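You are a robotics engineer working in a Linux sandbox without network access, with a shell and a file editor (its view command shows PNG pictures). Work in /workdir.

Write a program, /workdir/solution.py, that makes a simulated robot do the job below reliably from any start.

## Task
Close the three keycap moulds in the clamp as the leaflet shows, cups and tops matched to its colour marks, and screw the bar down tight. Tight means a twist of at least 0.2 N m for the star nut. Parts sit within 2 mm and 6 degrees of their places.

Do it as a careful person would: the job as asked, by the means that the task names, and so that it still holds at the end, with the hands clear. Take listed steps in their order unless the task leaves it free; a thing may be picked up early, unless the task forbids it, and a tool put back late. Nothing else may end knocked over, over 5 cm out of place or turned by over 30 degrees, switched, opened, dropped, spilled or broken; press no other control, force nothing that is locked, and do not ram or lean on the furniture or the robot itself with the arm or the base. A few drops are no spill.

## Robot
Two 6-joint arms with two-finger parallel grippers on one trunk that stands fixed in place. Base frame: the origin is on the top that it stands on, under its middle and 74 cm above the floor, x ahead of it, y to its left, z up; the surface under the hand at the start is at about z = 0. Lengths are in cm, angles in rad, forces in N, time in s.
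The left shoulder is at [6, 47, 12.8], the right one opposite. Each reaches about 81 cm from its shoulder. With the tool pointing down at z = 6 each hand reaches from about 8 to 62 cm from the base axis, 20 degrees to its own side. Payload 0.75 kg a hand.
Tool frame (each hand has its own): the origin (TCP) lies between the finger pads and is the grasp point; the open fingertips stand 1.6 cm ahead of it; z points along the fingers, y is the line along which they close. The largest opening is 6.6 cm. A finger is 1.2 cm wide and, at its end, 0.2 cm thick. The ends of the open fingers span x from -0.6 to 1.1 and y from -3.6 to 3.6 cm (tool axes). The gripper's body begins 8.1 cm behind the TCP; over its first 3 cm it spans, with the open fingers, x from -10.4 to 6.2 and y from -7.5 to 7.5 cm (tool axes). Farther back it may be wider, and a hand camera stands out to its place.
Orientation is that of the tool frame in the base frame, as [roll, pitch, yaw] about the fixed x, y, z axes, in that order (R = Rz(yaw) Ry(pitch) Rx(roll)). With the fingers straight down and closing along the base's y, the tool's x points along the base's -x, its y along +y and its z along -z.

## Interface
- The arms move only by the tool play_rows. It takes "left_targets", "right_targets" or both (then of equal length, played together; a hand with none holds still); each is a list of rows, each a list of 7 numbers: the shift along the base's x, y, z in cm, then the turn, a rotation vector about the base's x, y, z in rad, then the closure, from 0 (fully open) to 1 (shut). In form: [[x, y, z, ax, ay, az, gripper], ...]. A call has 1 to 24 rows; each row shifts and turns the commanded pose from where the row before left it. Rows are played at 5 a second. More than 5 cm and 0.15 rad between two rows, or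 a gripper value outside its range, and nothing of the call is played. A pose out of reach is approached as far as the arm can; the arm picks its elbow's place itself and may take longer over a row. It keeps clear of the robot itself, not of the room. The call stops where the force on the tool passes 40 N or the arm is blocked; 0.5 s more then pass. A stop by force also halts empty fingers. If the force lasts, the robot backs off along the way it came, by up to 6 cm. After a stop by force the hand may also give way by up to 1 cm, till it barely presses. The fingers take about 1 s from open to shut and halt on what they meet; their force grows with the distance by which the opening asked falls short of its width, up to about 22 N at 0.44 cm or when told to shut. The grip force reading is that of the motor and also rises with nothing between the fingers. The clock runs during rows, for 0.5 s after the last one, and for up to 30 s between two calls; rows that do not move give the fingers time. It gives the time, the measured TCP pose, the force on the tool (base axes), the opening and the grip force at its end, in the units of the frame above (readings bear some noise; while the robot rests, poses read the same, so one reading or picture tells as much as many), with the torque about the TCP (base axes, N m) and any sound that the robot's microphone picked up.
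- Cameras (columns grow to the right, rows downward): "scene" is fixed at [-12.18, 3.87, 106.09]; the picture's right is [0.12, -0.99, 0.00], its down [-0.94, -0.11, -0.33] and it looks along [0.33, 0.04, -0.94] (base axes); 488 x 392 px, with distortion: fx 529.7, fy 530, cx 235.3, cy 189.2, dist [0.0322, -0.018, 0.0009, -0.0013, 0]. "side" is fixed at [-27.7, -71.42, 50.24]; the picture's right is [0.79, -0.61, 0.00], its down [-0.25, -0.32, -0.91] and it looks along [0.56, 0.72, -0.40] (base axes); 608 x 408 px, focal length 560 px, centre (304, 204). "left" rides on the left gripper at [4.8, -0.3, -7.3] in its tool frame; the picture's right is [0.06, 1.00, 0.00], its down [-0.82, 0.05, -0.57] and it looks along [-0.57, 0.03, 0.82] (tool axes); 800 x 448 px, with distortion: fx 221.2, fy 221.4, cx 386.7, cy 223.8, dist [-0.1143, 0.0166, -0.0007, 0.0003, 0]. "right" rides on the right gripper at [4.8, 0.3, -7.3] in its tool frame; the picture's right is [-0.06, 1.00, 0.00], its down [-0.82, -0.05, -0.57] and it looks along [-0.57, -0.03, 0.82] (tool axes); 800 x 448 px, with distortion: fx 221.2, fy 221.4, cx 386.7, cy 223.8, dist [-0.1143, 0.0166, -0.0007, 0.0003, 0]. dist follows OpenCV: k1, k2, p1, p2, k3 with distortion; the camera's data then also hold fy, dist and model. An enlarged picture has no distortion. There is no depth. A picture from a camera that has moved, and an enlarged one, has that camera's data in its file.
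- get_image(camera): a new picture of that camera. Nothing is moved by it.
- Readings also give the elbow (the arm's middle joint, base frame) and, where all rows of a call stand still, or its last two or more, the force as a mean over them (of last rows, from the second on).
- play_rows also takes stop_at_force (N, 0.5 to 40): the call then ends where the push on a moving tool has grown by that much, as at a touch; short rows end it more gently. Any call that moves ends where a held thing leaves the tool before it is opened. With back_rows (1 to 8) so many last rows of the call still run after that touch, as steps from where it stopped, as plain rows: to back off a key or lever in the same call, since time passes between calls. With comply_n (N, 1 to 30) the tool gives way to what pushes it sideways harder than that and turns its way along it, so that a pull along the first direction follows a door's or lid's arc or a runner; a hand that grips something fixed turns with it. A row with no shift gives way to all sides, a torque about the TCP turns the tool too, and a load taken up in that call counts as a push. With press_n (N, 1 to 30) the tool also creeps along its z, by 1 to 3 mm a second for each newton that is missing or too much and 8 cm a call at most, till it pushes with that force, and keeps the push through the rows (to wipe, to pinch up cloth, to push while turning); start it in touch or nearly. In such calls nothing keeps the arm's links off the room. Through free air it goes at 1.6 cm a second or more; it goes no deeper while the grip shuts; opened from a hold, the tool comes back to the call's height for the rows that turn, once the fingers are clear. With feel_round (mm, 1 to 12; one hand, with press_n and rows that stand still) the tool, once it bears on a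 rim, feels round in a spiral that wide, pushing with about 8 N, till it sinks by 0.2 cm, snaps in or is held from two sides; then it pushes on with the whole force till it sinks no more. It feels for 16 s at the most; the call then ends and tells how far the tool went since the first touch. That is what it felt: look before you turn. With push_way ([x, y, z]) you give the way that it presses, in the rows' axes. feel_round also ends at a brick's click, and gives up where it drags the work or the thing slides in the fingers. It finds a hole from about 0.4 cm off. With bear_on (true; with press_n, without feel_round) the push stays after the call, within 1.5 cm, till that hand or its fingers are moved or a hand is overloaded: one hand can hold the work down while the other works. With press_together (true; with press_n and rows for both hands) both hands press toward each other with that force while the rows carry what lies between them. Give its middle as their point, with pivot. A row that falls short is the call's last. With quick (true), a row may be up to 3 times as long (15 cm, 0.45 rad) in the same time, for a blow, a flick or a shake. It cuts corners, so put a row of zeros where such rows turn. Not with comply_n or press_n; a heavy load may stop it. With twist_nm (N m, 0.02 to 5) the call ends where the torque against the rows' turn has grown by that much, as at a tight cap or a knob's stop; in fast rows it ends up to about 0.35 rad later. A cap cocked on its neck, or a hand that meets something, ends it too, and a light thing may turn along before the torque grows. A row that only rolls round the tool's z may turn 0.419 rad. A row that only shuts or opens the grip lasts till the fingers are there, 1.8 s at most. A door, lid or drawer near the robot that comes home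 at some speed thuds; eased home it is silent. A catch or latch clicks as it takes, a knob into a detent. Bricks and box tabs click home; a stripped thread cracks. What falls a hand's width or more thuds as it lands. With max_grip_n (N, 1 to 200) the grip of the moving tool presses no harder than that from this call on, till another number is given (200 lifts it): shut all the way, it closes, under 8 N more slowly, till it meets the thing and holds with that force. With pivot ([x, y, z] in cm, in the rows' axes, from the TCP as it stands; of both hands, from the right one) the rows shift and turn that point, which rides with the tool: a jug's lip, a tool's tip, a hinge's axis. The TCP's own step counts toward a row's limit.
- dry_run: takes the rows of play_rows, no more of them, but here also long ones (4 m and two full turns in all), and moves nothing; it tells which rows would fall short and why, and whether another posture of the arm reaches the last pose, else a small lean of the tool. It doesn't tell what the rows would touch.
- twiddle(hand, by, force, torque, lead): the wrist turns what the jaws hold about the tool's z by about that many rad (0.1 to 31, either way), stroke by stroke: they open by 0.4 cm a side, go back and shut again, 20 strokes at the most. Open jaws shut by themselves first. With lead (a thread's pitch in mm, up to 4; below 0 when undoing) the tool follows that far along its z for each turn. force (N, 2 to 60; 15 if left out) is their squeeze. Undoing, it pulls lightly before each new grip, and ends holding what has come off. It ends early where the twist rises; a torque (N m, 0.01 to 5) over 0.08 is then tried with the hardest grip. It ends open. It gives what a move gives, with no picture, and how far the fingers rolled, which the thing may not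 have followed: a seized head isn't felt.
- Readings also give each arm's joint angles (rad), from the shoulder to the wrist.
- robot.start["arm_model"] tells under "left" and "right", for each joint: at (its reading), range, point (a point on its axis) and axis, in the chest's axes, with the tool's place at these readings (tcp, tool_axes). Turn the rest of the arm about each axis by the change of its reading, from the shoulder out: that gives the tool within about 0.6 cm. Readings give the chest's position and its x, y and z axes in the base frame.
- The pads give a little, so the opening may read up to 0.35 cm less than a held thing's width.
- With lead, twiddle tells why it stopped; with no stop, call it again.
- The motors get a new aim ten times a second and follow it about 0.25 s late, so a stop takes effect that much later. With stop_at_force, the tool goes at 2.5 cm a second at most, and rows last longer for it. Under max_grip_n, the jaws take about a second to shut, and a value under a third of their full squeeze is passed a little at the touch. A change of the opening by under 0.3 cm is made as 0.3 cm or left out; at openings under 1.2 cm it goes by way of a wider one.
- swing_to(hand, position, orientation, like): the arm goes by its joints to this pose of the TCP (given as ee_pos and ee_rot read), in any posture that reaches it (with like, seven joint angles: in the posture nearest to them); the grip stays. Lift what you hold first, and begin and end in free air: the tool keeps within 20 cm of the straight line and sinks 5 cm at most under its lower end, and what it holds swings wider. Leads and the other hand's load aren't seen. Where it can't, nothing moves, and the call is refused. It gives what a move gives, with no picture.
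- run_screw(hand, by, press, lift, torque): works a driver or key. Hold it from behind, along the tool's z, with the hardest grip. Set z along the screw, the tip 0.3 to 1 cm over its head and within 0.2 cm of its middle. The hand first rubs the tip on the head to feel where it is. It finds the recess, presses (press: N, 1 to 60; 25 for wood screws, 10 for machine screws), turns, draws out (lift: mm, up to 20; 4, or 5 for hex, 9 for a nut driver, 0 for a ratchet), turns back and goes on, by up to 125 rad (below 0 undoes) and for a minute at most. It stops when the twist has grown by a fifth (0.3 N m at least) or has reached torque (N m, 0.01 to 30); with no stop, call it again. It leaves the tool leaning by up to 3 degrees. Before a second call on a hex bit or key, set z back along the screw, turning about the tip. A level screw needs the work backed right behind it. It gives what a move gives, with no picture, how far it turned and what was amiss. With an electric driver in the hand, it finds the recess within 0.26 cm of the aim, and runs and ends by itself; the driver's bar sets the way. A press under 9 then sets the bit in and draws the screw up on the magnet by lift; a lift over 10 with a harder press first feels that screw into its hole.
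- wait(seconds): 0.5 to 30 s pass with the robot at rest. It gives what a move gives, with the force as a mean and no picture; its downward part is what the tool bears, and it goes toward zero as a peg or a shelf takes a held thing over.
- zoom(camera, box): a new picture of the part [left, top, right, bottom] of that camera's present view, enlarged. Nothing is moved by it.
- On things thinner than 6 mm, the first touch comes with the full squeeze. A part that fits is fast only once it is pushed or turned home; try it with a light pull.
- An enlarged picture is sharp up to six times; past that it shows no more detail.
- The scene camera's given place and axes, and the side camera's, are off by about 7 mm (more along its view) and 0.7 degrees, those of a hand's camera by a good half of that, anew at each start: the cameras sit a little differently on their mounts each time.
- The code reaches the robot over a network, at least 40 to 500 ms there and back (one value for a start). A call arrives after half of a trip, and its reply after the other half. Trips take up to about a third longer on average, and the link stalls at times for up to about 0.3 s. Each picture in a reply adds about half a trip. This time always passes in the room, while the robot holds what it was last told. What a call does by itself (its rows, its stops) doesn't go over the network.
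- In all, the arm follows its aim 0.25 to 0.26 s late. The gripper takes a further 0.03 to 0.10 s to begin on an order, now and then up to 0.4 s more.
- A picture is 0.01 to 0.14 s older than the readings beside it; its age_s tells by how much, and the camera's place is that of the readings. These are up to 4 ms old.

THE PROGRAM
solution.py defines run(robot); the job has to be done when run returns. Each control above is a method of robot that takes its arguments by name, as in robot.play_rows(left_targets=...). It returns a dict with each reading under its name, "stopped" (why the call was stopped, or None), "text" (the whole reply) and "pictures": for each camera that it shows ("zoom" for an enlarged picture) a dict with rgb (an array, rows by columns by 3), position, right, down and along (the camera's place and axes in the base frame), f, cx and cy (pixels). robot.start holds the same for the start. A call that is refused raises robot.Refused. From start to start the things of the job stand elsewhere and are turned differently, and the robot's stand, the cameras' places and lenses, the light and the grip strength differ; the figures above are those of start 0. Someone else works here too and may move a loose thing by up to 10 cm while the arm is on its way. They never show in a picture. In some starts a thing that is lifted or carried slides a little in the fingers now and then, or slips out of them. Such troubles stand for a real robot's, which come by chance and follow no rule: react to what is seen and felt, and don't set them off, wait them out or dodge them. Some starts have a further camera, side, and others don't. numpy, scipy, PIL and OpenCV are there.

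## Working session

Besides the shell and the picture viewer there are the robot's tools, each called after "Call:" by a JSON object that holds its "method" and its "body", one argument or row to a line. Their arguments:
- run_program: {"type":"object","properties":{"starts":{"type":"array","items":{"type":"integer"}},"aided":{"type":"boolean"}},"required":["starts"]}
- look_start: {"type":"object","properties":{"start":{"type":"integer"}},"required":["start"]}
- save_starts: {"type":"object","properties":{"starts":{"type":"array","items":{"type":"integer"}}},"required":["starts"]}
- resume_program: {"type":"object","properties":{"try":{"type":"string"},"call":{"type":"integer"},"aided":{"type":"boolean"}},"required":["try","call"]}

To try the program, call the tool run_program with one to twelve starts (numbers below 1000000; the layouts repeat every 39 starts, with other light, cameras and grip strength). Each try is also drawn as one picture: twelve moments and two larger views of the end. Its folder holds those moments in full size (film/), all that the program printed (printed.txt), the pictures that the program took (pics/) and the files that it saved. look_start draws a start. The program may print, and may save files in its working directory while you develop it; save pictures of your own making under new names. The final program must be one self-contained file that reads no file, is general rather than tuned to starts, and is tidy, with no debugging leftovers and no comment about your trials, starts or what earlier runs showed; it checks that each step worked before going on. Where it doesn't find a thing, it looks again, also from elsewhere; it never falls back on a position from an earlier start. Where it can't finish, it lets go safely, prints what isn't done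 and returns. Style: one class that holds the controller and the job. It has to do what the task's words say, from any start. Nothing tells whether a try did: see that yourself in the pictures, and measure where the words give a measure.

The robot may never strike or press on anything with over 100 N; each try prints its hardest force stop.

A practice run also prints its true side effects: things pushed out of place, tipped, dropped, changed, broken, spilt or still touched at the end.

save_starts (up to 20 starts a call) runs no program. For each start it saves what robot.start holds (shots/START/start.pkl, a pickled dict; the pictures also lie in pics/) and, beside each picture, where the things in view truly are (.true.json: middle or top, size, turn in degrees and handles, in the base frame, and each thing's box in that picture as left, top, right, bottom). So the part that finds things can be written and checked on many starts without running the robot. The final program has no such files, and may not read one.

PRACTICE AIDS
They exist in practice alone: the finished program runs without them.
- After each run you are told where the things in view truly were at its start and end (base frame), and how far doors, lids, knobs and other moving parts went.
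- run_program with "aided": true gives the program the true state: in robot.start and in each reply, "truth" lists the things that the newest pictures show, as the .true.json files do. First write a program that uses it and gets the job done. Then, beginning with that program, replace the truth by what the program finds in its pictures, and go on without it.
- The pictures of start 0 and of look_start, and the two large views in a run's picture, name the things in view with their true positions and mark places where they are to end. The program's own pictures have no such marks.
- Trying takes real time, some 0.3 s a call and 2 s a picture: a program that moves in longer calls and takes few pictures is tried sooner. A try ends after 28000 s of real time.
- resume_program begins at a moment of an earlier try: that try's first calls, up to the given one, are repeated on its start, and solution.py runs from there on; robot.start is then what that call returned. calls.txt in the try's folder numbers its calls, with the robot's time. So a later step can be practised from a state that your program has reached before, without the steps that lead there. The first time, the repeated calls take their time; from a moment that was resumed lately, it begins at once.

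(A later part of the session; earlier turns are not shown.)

```bash
cd /workdir && cat src/e_control.py
```

```text
# ---------------------------------------------------------------- the controller and the job

FRICTION = np.array([0.0042, 0.0125, 0.0046, 0.0012, 0.002, 0.005])
WRIST_FRICTION = 0.1
TIGHT = 0.2
NUT_DOWN = 5.64
TROUBLES = (LookupError, RuntimeError)
TABLE = (0, 56, -52, 52)
LEANS = (0, 0.2, -0.2, 0.35, -0.35, 0.5, -0.5, 0.7, -0.7, -0.85)
PEEKS = {'bar': ((0, 4, 0), (0, -4, 0), (0, 5, -5)), 'nut': ((-2.3, 0, 0), (0, 0, -4))}

# How far a pose is trusted before a picture is taken: its spread along and about the thing's own axes.
LEVEL = (1.0, 1.0, 0.5, 0.03, 0.03, 0.2)
NEAR = (0.4, 0.4, 0.3, 0.012, 0.012, 0.03)
KNOWN = (0.15, 0.15, 0.15, 0.007, 0.007, 0.007)
LOOSE = (0.5, 0.5, 0.5, 0.1, 0.1, 0.1)
IN_PLACE = (0.1, 0.1, 0.02, 0.003, 0.003, 0.03)
FROM_ABOVE = (1.0, 1.0, 0.3, 0.008, 0.008, 0.1)
ON_STUD = (0.3, 0.3, 0.3, 0.02, 0.02, 0.5)
BAR_IN_HAND = (0.2, 0.1, 0.2, 0.005, 0.03, 0.02)
BAR_IN_AIR = (0.6, 0.08, 0.25, 0.005, 0.015, 0.004)
BAR_ON_STUDS = (0.6, 0.4, 0.02, 0.005, 0.006, 0.008)


class MouldCloser:
    def __init__(self, robot):
        self.robot = robot
        self.reading = robot.start
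        self.arms = [self.arm_from(robot.start, 'left'), self.arm_from(robot.start, 'right')]
        self.scene = robot.start['pictures']['scene']
        self.scene_shift = np.zeros(3)
        self.leaflet = None
        self.clamp = self.thing('clamp')
        self.cups = [self.thing('cup', self.clamp, x) for x in POCKETS]
        self.cores = [self.thing('core', cup) for cup in self.cups]
        self.tops = [self.thing('top', cup) for cup in self.cups]
        self.bar = self.thing('bar', self.clamp)
        self.nuts = [self.thing('nut', self.clamp, x) for x in STUDS]
        self.parts = [*self.cups, *self.cores, *self.tops, self.bar, *self.nuts]

    @staticmethod
    def thing(name, bearer=None, x=0.0):
        return Record(sort=SORTS[name], bearer=bearer, x=x, place=None, tint=np.zeros(2),
                      lost=True, seated=False, home=False, tight=False)

    def arm_from(self, start, name):
        model, picture = start['arm_model'][name], start['pictures'][name]
        arm = Record(name=name, model=model, lens=picture, error=np.zeros(6), rest=np.zeros(6), lag=np.zeros(6),
                     shoulder=np.add(start['chest position'], model['point'][1]), axis=DOWN[:3, 2],
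                     closure=0.0, free=np.inf, load=None, hold=None, plan=None)
        arm.given_mount = arm.mount = inverse(self.read(arm)) @ camera_of(picture)
        return arm

    # ------------------------------------------------------------ moving

    def read(self, arm):
        angles = self.reading[f'{arm.name}_ee_rot']
        return pose(self.reading[f'{arm.name}_ee_pos'], Rotation.from_euler('xyz', angles).as_matrix())

    def gap(self, arm):
        return self.reading[f'{arm.name}_finger_gap']

    def borne(self, arm):
        """Whether something pushes the hand up, clearly more than on its last way down through the air."""
        return self.reading[f'{arm.name}_wrist_force'][2] > arm.free + 7

    def arm_axes(self, arm):
        return np.kron(np.eye(2), turn((0, 0, heading(arm.shoulder, self.read(arm)[:3, 3]))))

    def tool(self, arm, read=None):
        """Where the tool truly is: the reading, with the error that the hand's camera has shown."""
        return advanced(self.read(arm) if read is None else read, self.arm_axes(arm) @ arm.error)

    def effects(self, arm):
        return joint_effects(arm.model, self.reading[f'{arm.name}_joint angles'])

    def play(self, arm, steps, **options):
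        """Plays the steps of one hand. Tells why it was stopped, if it was."""
        rows = []
        for step in steps:
            wanted = arm.rest + step
            row = np.r_[wanted[:3].round(2), wanted[3:].round(3)]
            arm.rest, arm.axis = wanted - row, turn(row[3:]) @ arm.axis
            rows.append([*map(float, row), arm.closure])
        for first in range(0, len(rows), 24):
            self.reading = self.robot.play_rows(**{f'{arm.name}_targets': rows[first:first + 24]}, **options)
            if self.reading['stopped']:
                self.note('stopped', self.reading['stopped'], self.gap(arm), self.force(arm))
                arm.lag = np.zeros(6)
                break
        if arm.load and not self.holds(arm):
            raise RuntimeError(f'the {arm.load.sort.name} is not in the {arm.name} hand')
        return self.reading['stopped']

    def nudge(self, arm, error, pace=1.5):
        """Moves the tool by a short step, and each joint that takes part through its friction first."""
        effects, before = self.effects(arm), self.read(arm)
        change = np.linalg.solve(effects, error)
        driven, edge = abs(change) > 0.0006, np.sign(change) * FRICTION
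        slack = effects @ np.where(driven, edge - arm.lag, 0)
        count = int(max(length(error[:3]) / pace, length(error[3:]) / 0.08)) + 1
        stopped = self.play(arm, [error / count + slack * (row == 0) for row in range(count)] + [np.zeros(6)])
        if not stopped:
            arm.lag += np.linalg.solve(effects, error + slack - difference(self.read(arm), before))
            arm.lag += driven * min(0.4 + 0.4 * length(error[:3]), 1) * (edge - arm.lag)
        return stopped

    def relax(self, arm):
        """Takes the strain out of the joints, so that the hand stays where it is when it lets go."""
        self.play(arm, [-self.effects(arm) @ arm.lag, np.zeros(6)])
        arm.lag = np.zeros(6)

    def steer(self, arm, goal, side=0.1, height=0.15, angle=0.012, tries=6):
        """Brings the tool to a pose nearby. Tells whether it got within the given distances."""
        for attempt in range(tries + 1):
            error = difference(goal, self.tool(arm))
            good = length(error[:2]) < side, abs(error[2]) < height, length(error[3:]) < angle
            if all(good) or attempt == tries or self.borne(arm):
                return all(good)
            if good[1]:
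                error[2] = 0
            if good[2]:
                effects = self.effects(arm)[:, :3]
                error = effects @ np.linalg.solve(effects[:3], error[:3])
            if self.nudge(arm, error):
                return False

    def set_gap(self, arm, gap, **options):
        arm.closure = float(np.clip(1 - gap / WIDEST, 0, 1))
        self.play(arm, [np.zeros(6)] * 2, **options)

    def follow(self, arm, poses):
        arm.free = np.inf
        steps = [difference(b, a) for a, b in zip([self.tool(arm)] + poses, poses)]
        stopped = self.play(arm, steps)
        to_joints = np.linalg.pinv(self.effects(arm))
        for step in [] if stopped else steps:
            arm.lag = np.clip(arm.lag + to_joints @ step, -FRICTION, FRICTION)
        return stopped

    # ------------------------------------------------------------ keeping clear

    def obstacles(self, without=()):
        """Points on all that the hands must not meet."""
        points = [post((0, 0), 5.2, (1, 3)), post((0, 0), 3.5, range(5, 40, 2))]
        for arm in self.arms:
            points += [post(arm.shoulder, 10.5, (2,)), post(arm.shoulder, 7, range(4, 17, 3))]
        if self.leaflet is not None:
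            face = [on_leaflet(x, up) for x in np.arange(21, -46, -1.5) for up in np.arange(0, 30.1, 1.5)]
            back = [(21, 19.3 - y * 0.43, z) for x, y, z in face if x == 21]
            points.append(carry(self.leaflet, face + back))
        for thing in self.lying(without):
            points.append(carry(thing.place, thing.sort.form.edges[::2, :3]))
            if thing is self.clamp:
                points.append(carry(thing.place, [(x, 0, z) for x in STUDS for z in np.arange(1.2, 7, 0.4)]))
        return np.vstack(points)

    def lying(self, without=()):
        left_out = [*without, *(arm.load for arm in self.arms)]
        return [thing for thing in [self.clamp, *self.parts]
                if not thing.lost and not any(thing is other for other in left_out)]

    @staticmethod
    def room(arm, tool, solids, points):
        """The least distances from the points: of the given solids (tool frame), and of the hand's body and forearm."""
        local = carry(inverse(tool), points)
        near = local[np.linalg.norm(local, axis=1) < 27]
        upper = carry(inverse(forearm(arm.shoulder, tool)), points[points[:, 2] > 17])
        bulk = [distance_to(planes, near).min(initial=9) for planes in HAND_BODY]
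        return (min(distance_to(planes, near).min(initial=9) for planes in solids),
                min(*bulk, distance_to(FOREARM[0], upper).min(initial=9), carry(tool, HAND_CORNERS)[:, 2].min()))

    def carried(self, arm):
        solids = finger_solids(self.gap(arm))
        return solids + placed(self.held_form(arm).solids, arm.hold) if arm.load else solids

    def route(self, arm, goal):
        """The poses of the best way to the goal: up, across, if need be by way of the open table, and down."""
        start, points, solids = self.tool(arm), self.obstacles(), self.carried(arm)
        middle = (start[:3, 3] + goal[:3, 3]) / 2
        detours = [[], [(19, np.clip(middle[1], -28, 28))], [(28, np.clip(middle[1], -35, 35))]]
        options = []
        for height, detour in product((0, 8, 11, 14, 20, 28), detours):
            ends = [raised(each, max(0, height - each[2, 3])) for each in (start, goal)]
            stops = [pose((x, y, max(end[2, 3] for end in ends)), end[:3, :3]) for x, y in detour for end in ends]
            legs = [start, ends[0], *stops, ends[1], goal]
            poses = [each for a, b in zip(legs, legs[1:]) if length(difference(b, a)) > 1e-3
                     for each in sweep_between(arm.shoulder, a, b)]
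            options.append((len(poses) * 0.02 + height * 0.03 * bool(arm.load), poses))
        best = Record(cost=np.inf, poses=[goal])
        for cost, poses in sorted(options, key=lambda option: option[0]):
            worst = 0.0
            for each in poses[:-1]:
                if cost + worst >= best.cost:
                    break
                rising = length(each[:2, 3] - start[:2, 3]) < 0.01
                room = min(*self.room(arm, each, solids, points), np.inf if rising else each[2, 3] - 4)
                worst = max(worst, 2 * (2.5 - room), 5 * (stretch(arm.shoulder, each) - 59),
                            16 - length(each[:2, 3] - arm.shoulder[:2]))
            if cost + worst < best.cost:
                best = Record(cost=cost + worst, poses=poses)
        return best.poses

    def travel(self, arm, goal):
        stopped = self.follow(arm, self.route(arm, goal))
        if stopped:
            raise RuntimeError(f'the {arm.name} hand was stopped on its way: {stopped}')
        self.steer(arm, goal, 0.4, 0.4, 0.03, tries=2)

    @staticmethod
    def parking(arm):
        return upright(22, arm.shoulder[1] * 1.19, 25) @ DOWN

    def park(self, arm):
        if length(difference(self.parking(arm), self.tool(arm))[:3]) > 4:
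            self.travel(arm, self.parking(arm))

    def make_way(self, arm):
        self.park(self.arms[arm is self.arms[0]])

    def rise(self, arm, height):
        self.nudge(arm, np.r_[0, 0, height, 0, 0, 0])
        arm.free = np.inf

    # ------------------------------------------------------------ looking

    def look(self, arm, points=None):
        """An enlarged picture of the hand's camera that shows these points, or all that it sees."""
        lens = arm.lens
        size = np.array(lens['rgb'].shape[1::-1], float)
        low, high = np.zeros(2), size
        if points is not None:
            local = carry(inverse(self.tool(arm) @ arm.mount), points)
            ray = local[:, :2] / np.maximum(local[:, 2:], 0.45 * np.linalg.norm(local, axis=1, keepdims=True))
            square = (ray ** 2).sum(axis=1, keepdims=True)
            pixels = lens['f'] * ray * (1 + lens['dist'][0] * square + lens['dist'][1] * square ** 2)
            pixels = np.clip(pixels + [lens['cx'], lens['cy']], 0, size)
            half = size * np.clip((np.ptp(pixels, axis=0) / size).max(), 1 / 5, 1) / 2
            middle = np.clip((pixels.min(axis=0) + pixels.max(axis=0)) / 2, half, size - half)
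            low, high = middle - half, middle + half
        view = view_of(self.robot.zoom(camera=arm.name, box=[*map(float, low), *map(float, high)])['pictures']['zoom'])
        view.read = view.camera @ inverse(arm.given_mount)
        view.camera = self.tool(arm, view.read) @ arm.mount
        return view

    def screen(self, arm, view, thing, within=()):
        """Tells the view what may hide the thing: the fingers, what they hold and the other things."""
        tool = self.tool(arm, view.read)
        view.camera = tool @ arm.mount
        view.solids = placed(finger_solids(self.gap(arm)), tool, 0.08)
        if arm.load and arm.load is not thing:
            view.solids += placed(self.held_form(arm).solids, tool @ arm.hold, 0.08)
        for other in self.lying([thing, thing.bearer, self.clamp, *within]):
            if length(other.place[:3, 3] - tool[:3, 3]) < 18 + other.sort.radius:
                view.solids += placed(other.sort.form.solids, other.place, 0.04)
        if thing.bearer is not None and thing is not arm.load:
            for bearer in (thing.bearer, self.clamp):
                view.solids += placed(bearer.sort.form.solids, bearer.place, -0.05)
        return view

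    @staticmethod
    def surroundings(thing, margin, place=None):
        """The corners of a box round a thing."""
        edges = thing.sort.form.edges[:, :3]
        corners = list(product(*zip(edges.min(axis=0) - [margin, margin, 0], edges.max(axis=0) + [margin, margin, 0])))
        return carry(thing.place if place is None else place, corners)

    def calibrate(self, arm):
        """Finds where the hand's camera truly sits, from how it sees the fingers; if need be against other ground."""
        for angle in (0, 1.2, -2.4, -0.8):
            self.spin(arm, angle, 0.4)
            self.play(arm, [np.zeros(6)] * 2)
            view = view_of(self.robot.zoom(camera=arm.name, box=[250, 130, 550, 298])['pictures']['zoom'])
            view.camera = arm.given_mount = inverse(self.read(arm)) @ view.camera
            offsets = product(sorted(np.arange(-1.6, 1.7, 0.2), key=abs), (0, -0.7, 0.7), (0, -0.7, 0.7))
            places = [pose(view.camera[:3, :3] @ (x, y, z)) for z, x, y in offsets]
            fingers = search(view, finger_outline(self.gap(arm)), places, 0.45, (0.6, 0.6, 0.6, 0.007, 0.007, 0.007))
            self.note('calibrated', fingers.quality)
            if fingers.quality > 0.7:
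                arm.mount = inverse(fingers.place) @ arm.given_mount
                return
        raise LookupError(f'the {arm.name} camera does not show the fingers')
```

```bash
cd /workdir && cat src/f_survey.py src/g_plan.py
```

```text
    def level(self, arm, view, place):
        """Takes the error of the readings from a thing that stands on the table. Gives the thing's true pose."""
        tool = self.tool(arm, view.read)
        relative = inverse(tool) @ place
        correction = np.r_[0, 0, 0, np.cross(place[:3, 2], (0, 0, 1))]
        correction[2] = -(advanced(tool, correction) @ relative)[2, 3]
        arm.error += self.arm_axes(arm).T @ correction
        place = self.tool(arm, view.read) @ relative
        return upright(*place[:3, 3], yaw_of(place))

    def put(self, thing, place):
        """Notes a new place of a thing, and of what sits on it."""
        for part in self.parts:
            if part.seated and part.bearer is thing:
                self.put(part, place @ inverse(thing.place) @ part.place)
        thing.place, thing.lost = place, False

    def stacked(self):
        return [part for part in (*self.cups, *self.tops, self.bar) if part.seated]

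    def stack(self):
        """The shape of the clamp with the larger parts that are seated on it."""
        return stack_of(tuple((part.sort.name, part.x + part.bearer.x, part.sort.seat + part.bearer.sort.seat)
                              for part in self.stacked()))

    def sight(self, arm, thing, view, reach, span=0.0, trust=LEVEL):
        """Finds a thing on the table, up to reach cm and span rad from where it was. Tells whether it is there."""
        form, within = (self.stack(), self.stacked()) if thing is self.clamp else (thing.sort.form, [])
        self.screen(arm, view, thing, within)
        found = search(view, form, turned_copies(thing.sort, thing.place, span), reach, trust)
        self.note('sight', view, thing, found, colour_of(view, thing.sort, found.place), thing.tint)
        if found.quality < 0.6 or found.count < 60 or tilt_of(found.place) > 0.15:
            return False
        self.put(thing, self.level(arm, view, found.place))
        return True

    # ------------------------------------------------------------ searching

    def scene_view(self, area, detail=13):
        """The scene camera's picture of an area of the table, enlarged piece by piece."""
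        whole = view_of(self.scene)
        whole.camera[:3, 3] += self.scene_shift
        grid = [(x, y, 0) for x in np.linspace(*area[:2], 15) for y in np.linspace(*area[2:], 27)]
        pixels, depth = project(whole, grid)
        size = np.array(whole.rgb.shape[1::-1], float)
        pixels = np.clip(pixels, 0, size)
        piece = size * min(whole.f / np.median(depth) / detail, 1)
        first = np.minimum(pixels.min(axis=0), size - piece)
        last = np.maximum(pixels.max(axis=0) - piece, first)
        counts = np.ceil((last - first) / (piece - 4)).astype(int) + 1
        pictures = []
        for corner in product(*(np.linspace(a, b, n) for a, b, n in zip(first, last, counts))):
            if ((pixels >= corner) & (pixels <= corner + piece)).all(axis=1).any():
                box = [*map(float, corner), *map(float, corner + piece)]
                pictures.append(self.robot.zoom(camera='scene', box=box)['pictures']['zoom'])
        view = view_of(stitched(pictures))
        view.camera[:3, 3] += self.scene_shift
        return view

    def has_colour(self, thing, view, place):
        brightness, *tint = colour_of(view, thing.sort, place)
        if thing.sort.name in ('core', 'nut') and (brightness > 5.0) != (thing.sort.name == 'core'):
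            return False
        nearest = min(length(tint - other.tint) for other in self.parts if other.sort is thing.sort)
        return length(tint - thing.tint) <= min(nearest, 0.4)

    def could_be(self, part, view, place):
        """Whether what was found has the part's colour and stands where no other thing is."""
        for other in self.lying([part]):
            centre = carry(inverse(other.place), place[:3, 3])
            if distance_to(other.sort.form.solids[0], np.array([[*centre[:2], 0.4]]))[0] < 0.8:
                return False
        if part.sort.name == 'top' and fit([view], SHAPES['cup'], place, 0.5, LEVEL).quality > 0.72:
            return False
        return self.has_colour(part, view, place)

    def discover_clamp(self, view, area):
        for found in found_in(view, self.clamp.sort, self.stack(), area)[:1]:
            self.note('discover', view, self.clamp, found)
            yaw = yaw_of(found.place)
            if self.clamp.place is not None:
                yaw = yaw_of(self.clamp.place) + wrap(yaw - yaw_of(self.clamp.place), np.pi)
            else:
                for cup, top in zip(self.cups, self.tops):
                    patch = list(product((cup.x - 0.6, cup.x + 0.6), (-1, 0, 1), [0.8]))
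                    cup.tint = top.tint = colour_at(view, carry(found.place, patch))[1:]
            self.put(self.clamp, upright(*found.place[:2, 3], 0, yaw))

    def discover(self, view, area):
        """Takes from the view the places of the things that are missing."""
        if self.clamp.lost:
            self.discover_clamp(view, area)
        for sort in SORTS.values():
            missing = [part for part in self.parts if part.sort is sort and part.lost and not self.clamp.lost]
            for found in found_in(view, sort, sort.form, area) if missing else []:
                for part in missing:
                    if part.lost and self.could_be(part, view, found.place):
                        self.put(part, upright(*found.place[:2, 3], 0, yaw_of(found.place)))
                        self.note('discovered', sort.name, None, None, part.place[:2, 3], found.quality)

    def survey(self):
        for arm in self.arms:
            self.park(arm)
        view = self.scene_view(TABLE)
        self.discover(view, TABLE)
        leaflet = leaflet_in(view)
        if leaflet is not None:
            self.leaflet = upright(*leaflet[:2, 3], 0, yaw_of(leaflet))
            self.note('leaflet', six(self.leaflet))

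    def look_out(self, arm, point, yaw):
        """Takes the hand to where its camera sees a point of the table. Tells whether there is such a place."""
        points, back = self.obstacles(), unit(arm.shoulder[:2] - point[:2])
        for distance, height in product(range(3, 22, 3), (18, 24)):
            tool = upright(*point[:2] + distance * back, height, yaw) @ DOWN
            if self.strain(arm, tool, WIDEST, points, 0) < 1.5:
                self.make_way(arm)
                self.travel(arm, tool)
                return True
        return False

    def find(self, thing):
        """Looks for a missing thing: with the scene camera, then from place to place with the hands' cameras."""
        if thing.lost:
            self.survey()
        spots = [np.array(spot, float) for spot in product((10, 26, 42), (-36, -12, 12, 36))]
        if thing.place is not None:
            spots = sorted([thing.place[:2, 3], *spots], key=lambda spot: length(spot - thing.place[:2, 3]))
        for x, y in spots:
            arm = self.arms[int(y < 0)]
            if thing.lost and self.look_out(arm, np.array([x, y]), heading(arm.shoulder, (x, y))):
                area = (x - 13, x + 13, y - 15, y + 15)
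                self.discover(self.look(arm, list(product(area[:2], area[2:], [0]))), area)
        if thing.lost:
            raise LookupError(f'a {thing.sort.name} is nowhere to be seen')

    def anchor(self, arm):
        """Lays the arm's frame and the scene camera's together, by the clamp, which both see."""
        self.find(self.clamp)
        before = self.clamp.place
        if not self.look_out(arm, before[:2, 3], wrap(yaw_of(before) + np.pi / 2, np.pi)):
            return
        view = self.look(arm, self.surroundings(self.clamp, 4))
        if not self.sight(arm, self.clamp, view, 3.5, 0.2):
            self.clamp.lost = True
            raise RuntimeError('the clamp is not where it was')
        arm.error[5] -= wrap(yaw_of(self.clamp.place) - yaw_of(before))
        self.clamp.place = upright(*self.clamp.place[:3, 3], yaw_of(before))
        self.sight(arm, self.clamp, view, 1.0)
        shift = self.clamp.place[:3, 3] - before[:3, 3]
        self.note('anchor', arm.name, shift, None, arm.error)
        self.scene_shift += shift
        for part in self.lying([self.clamp]):
            part.place = pose(shift) @ part.place
        if self.leaflet is not None:
            self.leaflet = pose(shift) @ self.leaflet

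    # ------------------------------------------------------------ choosing a hand and a grip

    def strain(self, arm, tool, opening, points, hover=6.0):
        """What speaks against this pose of a hand and the way down to it; infinite where it cannot be taken."""
        far = max(stretch(arm.shoulder, raised(tool, height)) for height in (0, hover))
        if far > 59.3 or abs(roll(arm.shoulder, tool)) > ROLL_LIMIT:
            return np.inf
        fingers, body = self.room(arm, tool, finger_solids(opening), points)
        body = min(body, self.room(arm, raised(tool, hover), finger_solids(opening), points)[1])
        if fingers < 0.1 or body < 0.5:
            return np.inf
        return (max(far - 55, 0) ** 2 * 0.3 + 3 * max(1.0 - fingers, 0) ** 2 + max(3 - body, 0) ** 2
                + 0.1 * abs(roll(arm.shoulder, tool)))

    def grips(self, arm, part, place, points, any_way=False):
        """The ways in which an arm can take a part that lies at a place, the best first."""
        sort, options = part.sort, []
        turns = np.arange(0, 2 * np.pi - 0.01, sort.period)
        quarters = range(len(sort.widths)) if any_way else [0]
        for angle, quarter, lean in product(turns, quarters, LEANS if any_way else [0]):
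            grip = grip_on(sort, quarter, lean)
            grip.tool = upright(yaw=angle) @ grip.tool
            strain, grip.opening = min((self.strain(arm, place @ grip.tool, opening, points) + extra, opening)
                                       for extra, opening in ((0, grip.opening), (0.7, grip.width + 0.8)))
            grip.cost = strain + 5 * abs(lean)
            options.append(grip)
        return sorted((grip for grip in options if grip.cost < np.inf), key=lambda grip: grip.cost)

    def seat_of(self, part):
        return part.bearer.place @ upright(x=part.x, z=part.sort.seat)

    def seating(self, arm, part):
        """The cost and the pose of the better way for an arm to hold a part at its seat."""
        points = self.obstacles([self.clamp, *(other for other in self.parts if other.seated or other is part)])
        tools = [self.seat_of(part) @ upright(yaw=angle) @ grip_on(part.sort).tool for angle in (0, np.pi)]
        return min(((self.strain(arm, tool, WIDEST, points, part.sort.entry + 2), tool) for tool in tools),
                   key=lambda option: option[0])

    def direct_plan(self, part):
        points, best = self.obstacles([part]), Record(cost=np.inf)
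        for arm in self.arms:
            cost, tool = self.seating(arm, part)
            for grip in self.grips(arm, part, part.place, points)[:1] if cost < best.cost else []:
                if cost + grip.cost < best.cost:
                    best = Record(cost=cost + grip.cost, arm=arm, grip=grip, tool=tool, spot=None)
        return best

    def free_spots(self, arm, part, points):
        """Free places on the table that an arm reaches, with their costs, the best first."""
        low, solid, spots = points[points[:, 2] < 8] * [1, 1, 0] + [0, 0, 0.3], part.sort.form.solids[0], []
        for x, y, yaw in product(range(10, 42, 2), range(-30, 31, 2), np.arange(0, part.sort.period - 0.01, np.pi / 6)):
            far, spot = stretch(arm.shoulder, upright(x, y, 6) @ DOWN), upright(x, y, 0, yaw)
            if far < 57.5:
                near = low[abs(low[:, :2] - (x, y)).max(axis=1) < 17]
                free = distance_to(solid, carry(inverse(spot), near)).min(initial=9)
                if free > 1.2:
                    spots.append((max(3.5 - free, 0) ** 2 + 0.3 * max(far - 55, 0) ** 2
                                  + 0.03 * length(spot[:2, 3] - part.place[:2, 3]), spot))
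        return sorted(spots, key=lambda option: option[0])

    def relay_plan(self, part):
        """A way to lay the part where it can be taken to its seat."""
        points, best = self.obstacles([part]), Record(cost=np.inf)
        seats = [self.seating(arm, part)[0] for arm in self.arms]
        taker = self.arms[int(np.argmin(seats))]
        takes = [(arm, self.grips(arm, part, part.place, points, any_way=True)[:6]) for arm in self.arms]
        for cost, spot in self.free_spots(taker, part, points):
            if cost + min((grips[0].cost for _, grips in takes if grips), default=np.inf) >= best.cost - 0.5:
                break
            for (arm, grips), angle in product(takes, np.arange(0, 2 * np.pi - 0.01, part.sort.period)):
                for grip in grips:
                    tool = spot @ upright(yaw=angle) @ grip.tool
                    if cost + grip.cost < best.cost and stretch(arm.shoulder, tool) < 59:
                        total = cost + grip.cost + self.strain(arm, tool, grip.opening, points, 3)
                        if total < best.cost:
                            total += min((each.cost for each in self.grips(taker, part, spot, points)), default=np.inf)
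                        if total < best.cost:
                            best = Record(cost=total, arm=arm, grip=grip, tool=tool, spot=spot)
        best.cost += min(seats)
        return best

    def plan(self, part):
        direct = self.direct_plan(part)
        if direct.cost < 6:
            return direct
        relay = self.relay_plan(part)
        return relay if relay.cost + 3 < direct.cost else direct

    def share_out(self, parts):
        """Gives each of several like parts the seat that it is most easily brought to."""
        places = [part.place for part in parts]

        def total(order):
            for part, place in zip(parts, order):
                part.place = place
            return sum(min(self.direct_plan(part).cost, 20) for part in parts)

        total(min(permutations(places), key=total))
```

```bash
cd /workdir && cat src/h_parts.py
```

```text
    # ------------------------------------------------------------ taking a part

    def holds(self, arm):
        return 0.6 * arm.plan.grip.width < self.gap(arm) < 1.45 * arm.plan.grip.width

    def held_form(self, arm):
        """The shape of what the hand holds; cups and tops give in the grip."""
        sort, grip = arm.load.sort, arm.plan.grip
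        share = min((self.gap(arm) + 0.08) / grip.width, 1) if sort.name in ('cup', 'top') else 1
        return squeezed(sort.form, (share, 1, 1) if grip.quarter else (1, share, 1))

    def look_at_seat(self, arm, part, *more):
        seat = self.seat_of(part)
        return self.look(arm, np.vstack([carry(seat, list(product((-4, 4), (-4, 4), (-seat[2, 3], 1.5)))), *more]))

    def sight_on_clamp(self, arm, part, reach):
        """Finds a part that stands on the clamp, in its seat or not. Tells whether it is there."""
        view = self.look_at_seat(arm, part, self.surroundings(part, reach))
        self.sight(arm, self.clamp, view, reach, 0.02, LEVEL if reach > 1 else NEAR)
        places = [part.place, self.seat_of(part) @ upright(yaw=self.turns_off_seat(part, part.place))]
        found = search(self.screen(arm, view, part), part.sort.form, places, reach, LOOSE)
        self.note('on clamp', view, part, found, 'REL', self.rel(part, found.place))
        if found.quality < 0.55:
            return False
        self.put(part, found.place)
        return True

    def locate(self, arm, part, reach, span=0.0):
        """Finds a part near where it was, or notes that it is lost."""
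        if part.place[2, 3] > 0.5:
            part.lost = not self.sight_on_clamp(arm, part, reach)
        else:
            view = self.look(arm, self.surroundings(part, reach + 0.4))
            part.lost = not (self.sight(arm, part, view, reach, span)
                             and self.has_colour(part, self.screen(arm, view, part), part.place))
        if part.lost:
            raise RuntimeError(f'the {part.sort.name} is not where it was')

    def pick(self, part, plan):
        arm, grip = plan.arm, plan.grip
        self.make_way(arm)
        self.travel(arm, raised(part.place @ grip.tool, 6))
        self.set_gap(arm, WIDEST)
        self.locate(arm, part, 2.5, 0.2)
        self.set_gap(arm, grip.opening)
        self.steer(arm, raised(part.place @ grip.tool, part.sort.height - part.sort.tips + 0.9), 0.2, 0.3, 0.02)
        self.locate(arm, part, 0.7)
        goal = part.place @ grip.tool
        self.steer(arm, raised(goal, part.sort.height - part.sort.tips + 0.4), 0.15, 0.6, 0.02, tries=3)
        self.steer(arm, raised(goal, 0.4), 0.12, 0.3, 0.02, tries=3)
        self.steer(arm, goal, 0.1, 0.1, 0.02, tries=4)
        self.note('at grip', self.err(arm, goal), self.force(arm))
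        self.set_gap(arm, 0)
        self.note('gap', self.gap(arm), self.reading[f'{arm.name}_finger_force'])
        arm.load, arm.plan, arm.hold, part.seated = part, plan, inverse(self.tool(arm)) @ part.place, False
        self.rise(arm, 3)
        self.check_hold(arm, self.look(arm, self.surroundings(part, 0.8, self.tool(arm) @ arm.hold)))

    def check_hold(self, arm, view):
        """Measures how the part sits between the fingers."""
        part, tool = arm.load, self.tool(arm, view.read)
        views, form, held = [self.screen(arm, view, part)], self.held_form(arm), tool @ arm.hold
        if part is self.bar:
            end = min(STUDS, key=lambda x: carry(arm.hold, (x, 0, 0))[0])
            views.append(self.screen(arm, self.look(arm, carry(held, [(end - 2, -2, 1), (end + 2, 2, 1)])), part))
            found = fit(views, form, held, 0.5, BAR_IN_HAND)
        else:
            found = search(view, form, [held], 0.5, LOOSE)
        if found.quality < 0.7:
            swung = [tool @ pose((0, 0, depth), turn((0, angle, 0))) @ arm.hold
                     for angle in np.arange(-0.6, 0.7, 0.1) for depth in (-0.3, 0.3, 0.9)]
            found = best_of([found, search(view, form, swung, 1.0, LOOSE)])
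        self.note('hold', view, part, found, np.round(difference(inverse(tool) @ found.place, arm.hold) * [10, 10, 10, 57, 57, 57], 1))
        if found.quality < 0.5:
            raise RuntimeError(f'the {part.sort.name} cannot be made out between the fingers')
        arm.hold = inverse(tool) @ found.place

    # ------------------------------------------------------------ setting it down

    def sink(self, arm, height):
        """Goes straight down through the air, and notes what the force reads on that way."""
        self.nudge(arm, np.r_[0, 0, -height, 0, 0, 0])
        arm.free = min(self.reading[f'{arm.name}_wrist_force'][2], 5)

    def lower(self, arm, goal, beyond=0.3):
        """Lowers the tool in short steps, kept over the goal, till it is borne. Gives its height over the goal."""
        error, stalls = difference(goal, self.tool(arm)), 0
        while error[2] < beyond - 0.05 and stalls < 3 and not self.borne(arm):
            before = error[2]
            drop = min(beyond - error[2], 0.4 if length(error[:2]) < 0.12 else 0.2)
            stopped = self.nudge(arm, np.r_[error[:2] * 0.7, -drop, error[3:] * 0.5])
            error = difference(goal, self.tool(arm))
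            stalls = 3 if stopped else stalls + 1 if error[2] - before < 0.06 else 0
            self.note('lower', self.err(arm, goal), self.force(arm))
        return -error[2]

    def let_go(self, arm):
        part = arm.load
        self.relax(arm)
        part.place, arm.load = self.tool(arm) @ arm.hold, None
        self.set_gap(arm, arm.plan.grip.width + 0.8)
        self.rise(arm, 3.5)

    def lay_down(self, arm, spot):
        """Lays the held part on the table; spot is the pose that it is to have there."""
        part = arm.load
        self.travel(arm, raised(spot @ inverse(arm.hold), 2.2))
        self.check_hold(arm, self.look(arm, self.surroundings(part, 0.8, self.tool(arm) @ arm.hold)))
        goal = spot @ inverse(arm.hold)
        self.steer(arm, raised(goal, 2.0), 0.3, 0.3, 0.02, tries=2)
        self.sink(arm, 0.8)
        self.lower(arm, goal, 1.0)
        self.let_go(arm)
        part.place = upright(*part.place[:2, 3], 0, yaw_of(part.place))

    def turns_off_seat(self, part, place):
        """The turn from the seat to the nearest pose in which the part fits there as well."""
        yaw = wrap(yaw_of(place) - yaw_of(self.seat_of(part)))
        return yaw if part.sort.name == 'nut' else yaw - wrap(yaw, part.sort.period)

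    def seating_pose(self, arm):
        """The pose of the tool that puts the held part into its seat."""
        part = arm.load
        return self.seat_of(part) @ upright(yaw=self.turns_off_seat(part, self.tool(arm) @ arm.hold)) @ inverse(arm.hold)

    def aim(self, arm, *search_options):
        """Looks at the held part and its seat. Tells whether the clamp was seen."""
        part, bearer = arm.load, arm.load.bearer
        view = self.look_at_seat(arm, part, self.surroundings(part, 0.4, self.tool(arm) @ arm.hold))
        self.check_hold(arm, view)
        if not self.sight(arm, self.clamp, view, *search_options):
            return False
        if part is not self.bar:
            found = fit([self.screen(arm, view, bearer)], bearer.sort.form, bearer.place, 0.15, IN_PLACE)
            self.note('bearer', view, bearer, found, six(inverse(bearer.place) @ found.place))
            self.put(bearer, found.place)
        return True

    def aim_from_above(self, arm, trust):
        """The bar hides the studs from the hand's camera: the scene camera tells how it lies over them."""
        corners, held = self.surroundings(self.clamp, 0.5)[:, :2], self.tool(arm) @ arm.hold
        view = self.scene_view(np.c_[corners.min(axis=0), corners.max(axis=0) + (2, 0)].ravel(), 25)
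        hand = placed(finger_solids(self.gap(arm)) + HAND_BODY, self.tool(arm), 0.5)
        view.solids = hand + placed(self.bar.sort.form.solids, held, 0.3)
        clamp = search(view, self.stack(), turned_copies(self.clamp.sort, self.clamp.place, 0.06), 2.0, FROM_ABOVE)
        self.note('above', view, self.clamp, clamp)
        view.solids, view.camera = hand, self.clamp.place @ inverse(clamp.place) @ view.camera
        bar = fit([view], self.bar.sort.form, slid(view, self.bar.sort.form, held, 1.0), 0.3, trust)
        self.note('above', view, self.bar, bar, six(inverse(held) @ bar.place))
        if min(clamp.quality, bar.quality) > 0.5:
            arm.hold = inverse(self.tool(arm)) @ bar.place

    def hover(self, arm):
        """Brings the part to just above its seat, by way of a place from which the seat can be seen."""
        part, above = arm.load, arm.load.sort.entry + 1.7
        tool = self.seating(arm, part)[1]
        for aside in PEEKS.get(part.sort.name, ((0, 0, -1), (-1, 0, -5))):
            self.travel(arm, raised(tool, above) @ pose(aside))
            if self.aim(arm, 2.0, 0.04):
                self.steer(arm, raised(self.seating_pose(arm), above), 0.25, 0.25, 0.02, tries=2)
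                self.sink(arm, 0.8)
                return
        self.clamp.lost = True
        raise RuntimeError('the clamp is not where it was')

    def insert(self, arm):
        """Lowers the hovering part into its seat, with a few tries. Tells whether it went in."""
        part, entry = arm.load, arm.load.sort.entry
        for attempt in range(4):
            if part is not self.bar or attempt == 0:
                self.aim(arm, 0.4, 0.0, KNOWN)
                if part is self.bar:
                    self.aim_from_above(arm, BAR_IN_AIR)
            goal = self.seating_pose(arm)
            self.steer(arm, raised(goal, entry + (0.6 if part is self.bar else 0.45)), 0.07, 0.15, 0.006, tries=10)
            self.note('hovering', attempt, None, None, self.err(arm, goal), self.force(arm), arm.free)
            left = self.lower(arm, goal, 0.8 if part is self.bar else 0.3)
            if left < 0.4 * entry:
                return True
            if part is self.bar and left > entry - 0.6:
                arm.hold = inverse(self.tool(arm)) @ raised(self.tool(arm) @ arm.hold, entry - left)
                self.aim_from_above(arm, BAR_ON_STUDS)
            self.relax(arm)
            self.nudge(arm, np.r_[0, 0, max(entry + 0.9 - left, 0.9), 0, 0, 0])
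        self.rise(arm, 2)
        return False

    def sits(self, part):
        """Whether the part, as last seen, is in its seat."""
        error = difference(part.place, self.seat_of(part) @ upright(yaw=self.turns_off_seat(part, part.place)))
        return length(error[:2]) < 0.25 and error[2] < 0.18 and length(error[3:]) < 0.1

    def attempt(self, part):
        """Takes a part one step on its way: to where it is better taken, or into its seat."""
        self.find(self.clamp)
        self.find(part)
        arm = next((arm for arm in self.arms if arm.load is part), None)
        if arm is None:
            plan = self.plan(part)
            self.note('PLAN', part.sort.name, None, None, plan.cost, plan.cost < np.inf and (plan.arm.name, plan.grip.lean, plan.spot is not None))
            if plan.cost == np.inf:
                part.lost = True
                raise RuntimeError(f'neither hand can get at the {part.sort.name}')
            self.pick(part, plan)
            arm = plan.arm
        if arm.plan.spot is not None:
            return self.lay_down(arm, arm.plan.tool @ inverse(arm.plan.grip.tool))
        if self.seating(arm, part)[0] == np.inf:
            return self.put_aside(arm)
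        self.checkpoint(f'held{part.sort.name}{self.robot.n}'); self.note
        self.hover(arm)
        if not self.insert(arm):
            return self.put_aside(arm)
        self.let_go(arm)
        self.set_gap(arm, WIDEST)
        if part is self.bar:
            part.place, part.seated = self.seat_of(part), True
        else:
            self.locate(arm, part, 0.5)
            part.seated = self.sits(part)

    def put_aside(self, arm):
        """Lays the held part on a free piece of the table."""
        part, points = arm.load, self.obstacles()
        for _, spot in self.free_spots(arm, part, points):
            for angle in np.arange(0, 2 * np.pi - 0.01, part.sort.period):
                turned = spot @ upright(yaw=angle)
                if self.strain(arm, turned @ arm.plan.grip.tool, arm.plan.grip.opening, points, 3) < 3:
                    return self.lay_down(arm, turned)
        raise LookupError(f'there is no room to lay the {part.sort.name} down')

    def recover(self):
        """After a mishap: notes what the hands have lost, and takes them up out of the work."""
        for arm in self.arms:
            if arm.load and not self.holds(arm):
                arm.load.place, arm.load.lost, arm.load = upright(*self.tool(arm)[:2, 3]), True, None
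            if self.tool(arm)[2, 3] < 11:
                if not arm.load and arm.closure == 1:
                    self.set_gap(arm, self.gap(arm) + 1)
                self.rise(arm, 12 - self.tool(arm)[2, 3])

    def persist(self, step, done, what, tries=10):
        """Repeats a step, through mishaps, till it is done."""
        for _ in range(tries):
            try:
                step()
            except RuntimeError as mishap:
                print(f'Trying again: {mishap}.')
                self.note('MISHAP', mishap)
                self.recover()
            if done():
                return
        raise LookupError(f'{what} did not succeed in {tries} tries')
```

```bash
cd /workdir && cat src/i_nuts.py src/j_job.py src/z_run.py; cat dev/full.py; ls dev
```

```text
    # ------------------------------------------------------------ screwing the nuts down

    def on_nut(self, arm, nut, angle):
        """The pose of the tool on a nut, rolled so far out of the plane of its arm."""
        centre = nut.place[:3, 3] + (0, 0, 0.15)
        return upright(*centre, heading(arm.shoulder, centre) + angle) @ grip_on(nut.sort).tool

    def rolled(self, arm):
        return roll(arm.shoulder, self.tool(arm))

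    def strokes_for(self, nut):
        """The arm that best turns a nut, and the rolls between which it has room to."""
        points, options = self.obstacles([self.clamp, *self.parts]), []
        rolls = np.linspace(-2.6, 2.6, 27)
        for arm in self.arms:
            strains = [self.strain(arm, self.on_nut(arm, nut, angle), WIDEST, points, 3) for angle in rolls]
            options += [(max(strains[low:high + 1]) + 20 / (rolls[high] - rolls[low]), arm.name, rolls[high], rolls[low])
                        for low, high in combinations(range(len(rolls)), 2) if high - low > 3]
        cost, name, start, end = min(options)
        if cost == np.inf:
            raise LookupError('neither hand has room to turn a nut')
        return self.arms[name == 'right'], start, end

    def spin(self, arm, angle, pace, **options):
        """Rolls the tool about its own axis; a positive angle screws down."""
        count = int(abs(angle) / pace) + 1
        return self.play(arm, [np.r_[0, 0, 0, arm.axis * angle / count]] * count, **options)

    def sight_nut(self, arm, nut, reach=0.8):
        """Measures where the clamp has got to, and how a nut stands on its stud."""
        view = self.look_at_seat(arm, nut, self.surroundings(nut, reach))
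        if not (reach < 1 and self.sight(arm, self.clamp, view, reach, 0.04, NEAR)
                or self.sight(arm, self.clamp, view, 2.5, 0.2)):
            self.clamp.lost = True
            raise RuntimeError('the clamp is not where it was')
        places = turned_copies(nut.sort, nut.place, 1)
        found = search(self.screen(arm, view, nut), nut.sort.form, places, 0.5, ON_STUD)
        self.note('nut', view, nut, found, 'REL', self.rel(nut, found.place))
        if found.quality < 0.55:
            raise RuntimeError('a nut cannot be made out on its stud')
        nut.place = upright(*found.place[:3, 3], yaw_of(found.place))

    def go_to_nut(self, nut):
        """Brings an open hand over a nut. Gives the arm and the rolls between which its strokes go."""
        self.find(self.clamp)
        arm, start, end = self.strokes_for(nut)
        self.checkpoint(f'screw{self.robot.n}'); self.note('SCREW', arm.name, start, None, end)
        self.make_way(arm)
        self.travel(arm, raised(self.on_nut(arm, nut, start), 3))
        self.set_gap(arm, WIDEST)
        self.sight_nut(arm, nut, 2.0)
        self.steer(arm, raised(self.on_nut(arm, nut, start), 1.3), 0.3, 0.3, 0.02, tries=2)
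        self.sight_nut(arm, nut)
        return arm, start, end

    def take_nut(self, arm, nut, off_axis):
        goal = self.on_nut(arm, nut, self.rolled(arm)) @ pose((-off_axis, 0, 0))
        if not self.steer(arm, goal, 0.07, 0.12, 0.012):
            self.steer(arm, goal, 0.14, 0.16, 0.02)
        self.set_gap(arm, 0)
        self.note('shut', self.err(arm, goal), self.gap(arm), None, self.force(arm))
        if not 2.3 < self.gap(arm) < 3.1:
            raise RuntimeError('the fingers have missed a nut')

    def run_down(self, nut):
        """Spins a nut, held on the tool's axis, till it is just above the bar. A cocked nut is turned back."""
        arm, start, end = self.go_to_nut(nut)
        for _ in range(int(45 / (start - end))):
            if nut.place[2, 3] < NUT_DOWN:
                break
            self.take_nut(arm, nut, 0)
            if self.spin(arm, self.rolled(arm) - end, 0.4, twist_nm=0.25) and nut.place[2, 3] > NUT_DOWN + 0.25:
                self.spin(arm, self.rolled(arm) - start, 0.2)
            self.note('spun', self.rolled(arm), self.gap(arm), None, self.force(arm))
            self.set_gap(arm, 5.5)
            self.spin(arm, self.rolled(arm) - start, 0.4)
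            self.sight_nut(arm, nut)
        self.rise(arm, 4)

    def turn_firmly(self, arm, nut, step):
        """Turns the hand by a step about the stud. Gives how far the nut went on its thread, and the twist."""
        before = yaw_of(nut.place) - yaw_of(self.clamp.place)
        x, y = map(float, nut.place[:2, 3] - self.tool(arm)[:2, 3])
        self.spin(arm, step, 0.14, pivot=[x, y, 0.0])
        twist = self.reading[f'{arm.name}_ft_torque'][2]
        self.sight_nut(arm, nut)
        gain = before - yaw_of(nut.place) + yaw_of(self.clamp.place)
        self.note('firm', step, wrap(gain - step / 2, nut.sort.period) + step / 2, None, self.gap(arm), self.force(arm), self.rolled(arm))
        return wrap(gain - step / 2, nut.sort.period) + step / 2, twist

    def tighten_one(self):
        """Gives the higher of the loose nuts a stroke, held in the middle of the pads, till the fingers slide on it.

        A nut is driven home with a push on it, and then tried without. It is tight once it has stood fast against
        the whole twist, with neither nut turning since.
        """
        nut = max((nut for nut in self.nuts if not nut.tight), key=lambda nut: (not nut.home, nut.place[2, 3]))
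        arm, _, end = self.go_to_nut(nut)
        self.take_nut(arm, nut, PAD_MIDDLE)
        if not nut.home:
            self.play(arm, [np.r_[0, 0, -0.4, 0, 0, 0]] * 2)
        gained = slipped = twist = withstood = 0.0
        while slipped < 0.26 and self.rolled(arm) > end + 0.2:
            step = 0.1 if nut.home and gained < 0.3 else 0.16 if twist > 0.22 else 0.36
            gain, twist = self.turn_firmly(arm, nut, step)
            gained, slipped = gained + gain, slipped + step - gain
            withstood = max(withstood, twist) if gain < step / 2 else 0.0
        self.set_gap(arm, 5.5)
        self.rise(arm, 4)
        if gained > 0.1:
            nut.home = withstood > 0 and not nut.home
            for each in self.nuts:
                each.tight = False
        else:
            nut.home = nut.tight = withstood > TIGHT + WRIST_FRICTION and nut.place[2, 3] < NUT_DOWN + 0.08
        self.note('STROKE', nut.x, gained, None, slipped, withstood, nut.place[2, 3], nut.home, nut.tight)

    # ------------------------------------------------------------ the job

    def get_ready(self):
        for arm in self.arms:
            start = self.tool(arm)
            back = upright(min(start[0, 3], 28), start[1, 3], 25) @ DOWN
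            self.follow(arm, sweep_between(arm.shoulder, start, back) + sweep_between(arm.shoulder, back, self.parking(arm)))
            self.calibrate(arm)
        for arm in self.arms:
            self.persist(lambda: self.anchor(arm), lambda: not self.clamp.lost, 'finding the clamp')

    def close_moulds(self):
        for group in (self.cups, self.cores, self.tops, [self.bar], self.nuts):
            for part in group:
                self.persist(lambda: self.find(part), lambda: not part.lost, f'finding a {part.sort.name}')
            if group is self.cores or group is self.nuts:
                self.share_out(group)
            for part in sorted(group, key=lambda part: self.direct_plan(part).cost):
                self.persist(lambda: self.attempt(part), lambda: part.seated, f'seating a {part.sort.name}')
                self.note('SEATED', part.sort.name); self.checkpoint(f'{part.sort.name}{self.robot.n}')

    def screw_down(self):
        for nut in self.nuts:
            self.persist(lambda: self.run_down(nut), lambda: nut.place[2, 3] < NUT_DOWN, 'running a nut down', 4)
        self.persist(self.tighten_one, lambda: all(nut.tight for nut in self.nuts), 'tightening the nuts', 30)

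    def withdraw(self):
        """Lays down what a hand still holds, and takes both hands clear."""
        self.recover()
        for arm in self.arms:
            try:
                if arm.load:
                    self.put_aside(arm)
                self.park(arm)
            except TROUBLES + (self.robot.Refused,) as trouble:
                print(f'The {arm.name} hand stays where it is: {trouble}.')
                if arm.load:
                    self.sink(arm, 0.5)
                    self.lower(arm, raised(self.tool(arm), -(self.tool(arm) @ arm.hold)[2, 3]))
                    self.let_go(arm)

    def report(self):
        left = [f'a {part.sort.name} is not in its place' for part in self.parts if not part.seated]
        left += ['a nut is not known to be tight' for nut in self.nuts if not nut.tight]
        print(f'Not done: {"; ".join(left)}.' if left else 'The moulds are closed and both nuts are tight.')

    def run(self):
        for stage in ((self.get_ready, self.close_moulds, self.screw_down), (self.withdraw,)):
            try:
                for step in stage:
                    step()
            except TROUBLES + (self.robot.Refused,) as trouble:
                print(f'Giving up: {trouble}.')
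        self.report()


def run(robot):
    MouldCloser(robot).run()
def run(robot):
    s=Dev(Counter(robot)); s.run(); s.log('END')
__pycache__
an1.pkl
base0.py
build.sh
devtail.py
draw.py
ed.py
full.py
kin.py
lg.sh
lib.py
mt.pkl
old
p_id.py
p_id2.py
s_sight.py
stats.py
t.png
t1.py
t2.png
t_clamp.py
t_fail.py
t_mount.py
t_plan.py
t_spot.py
tile.py
truth.py
x1.py
x10.py
x11.py
x12.py
x13.py
x14.py
x15.py
x16.py
x17.py
x18.py
x19.py
x2.py
x20.py
x21.py
x22.py
x23.py
x24.py
x3.py
x4.py
x5.py
x6.py
x7.py
x8.py
x9.py
```

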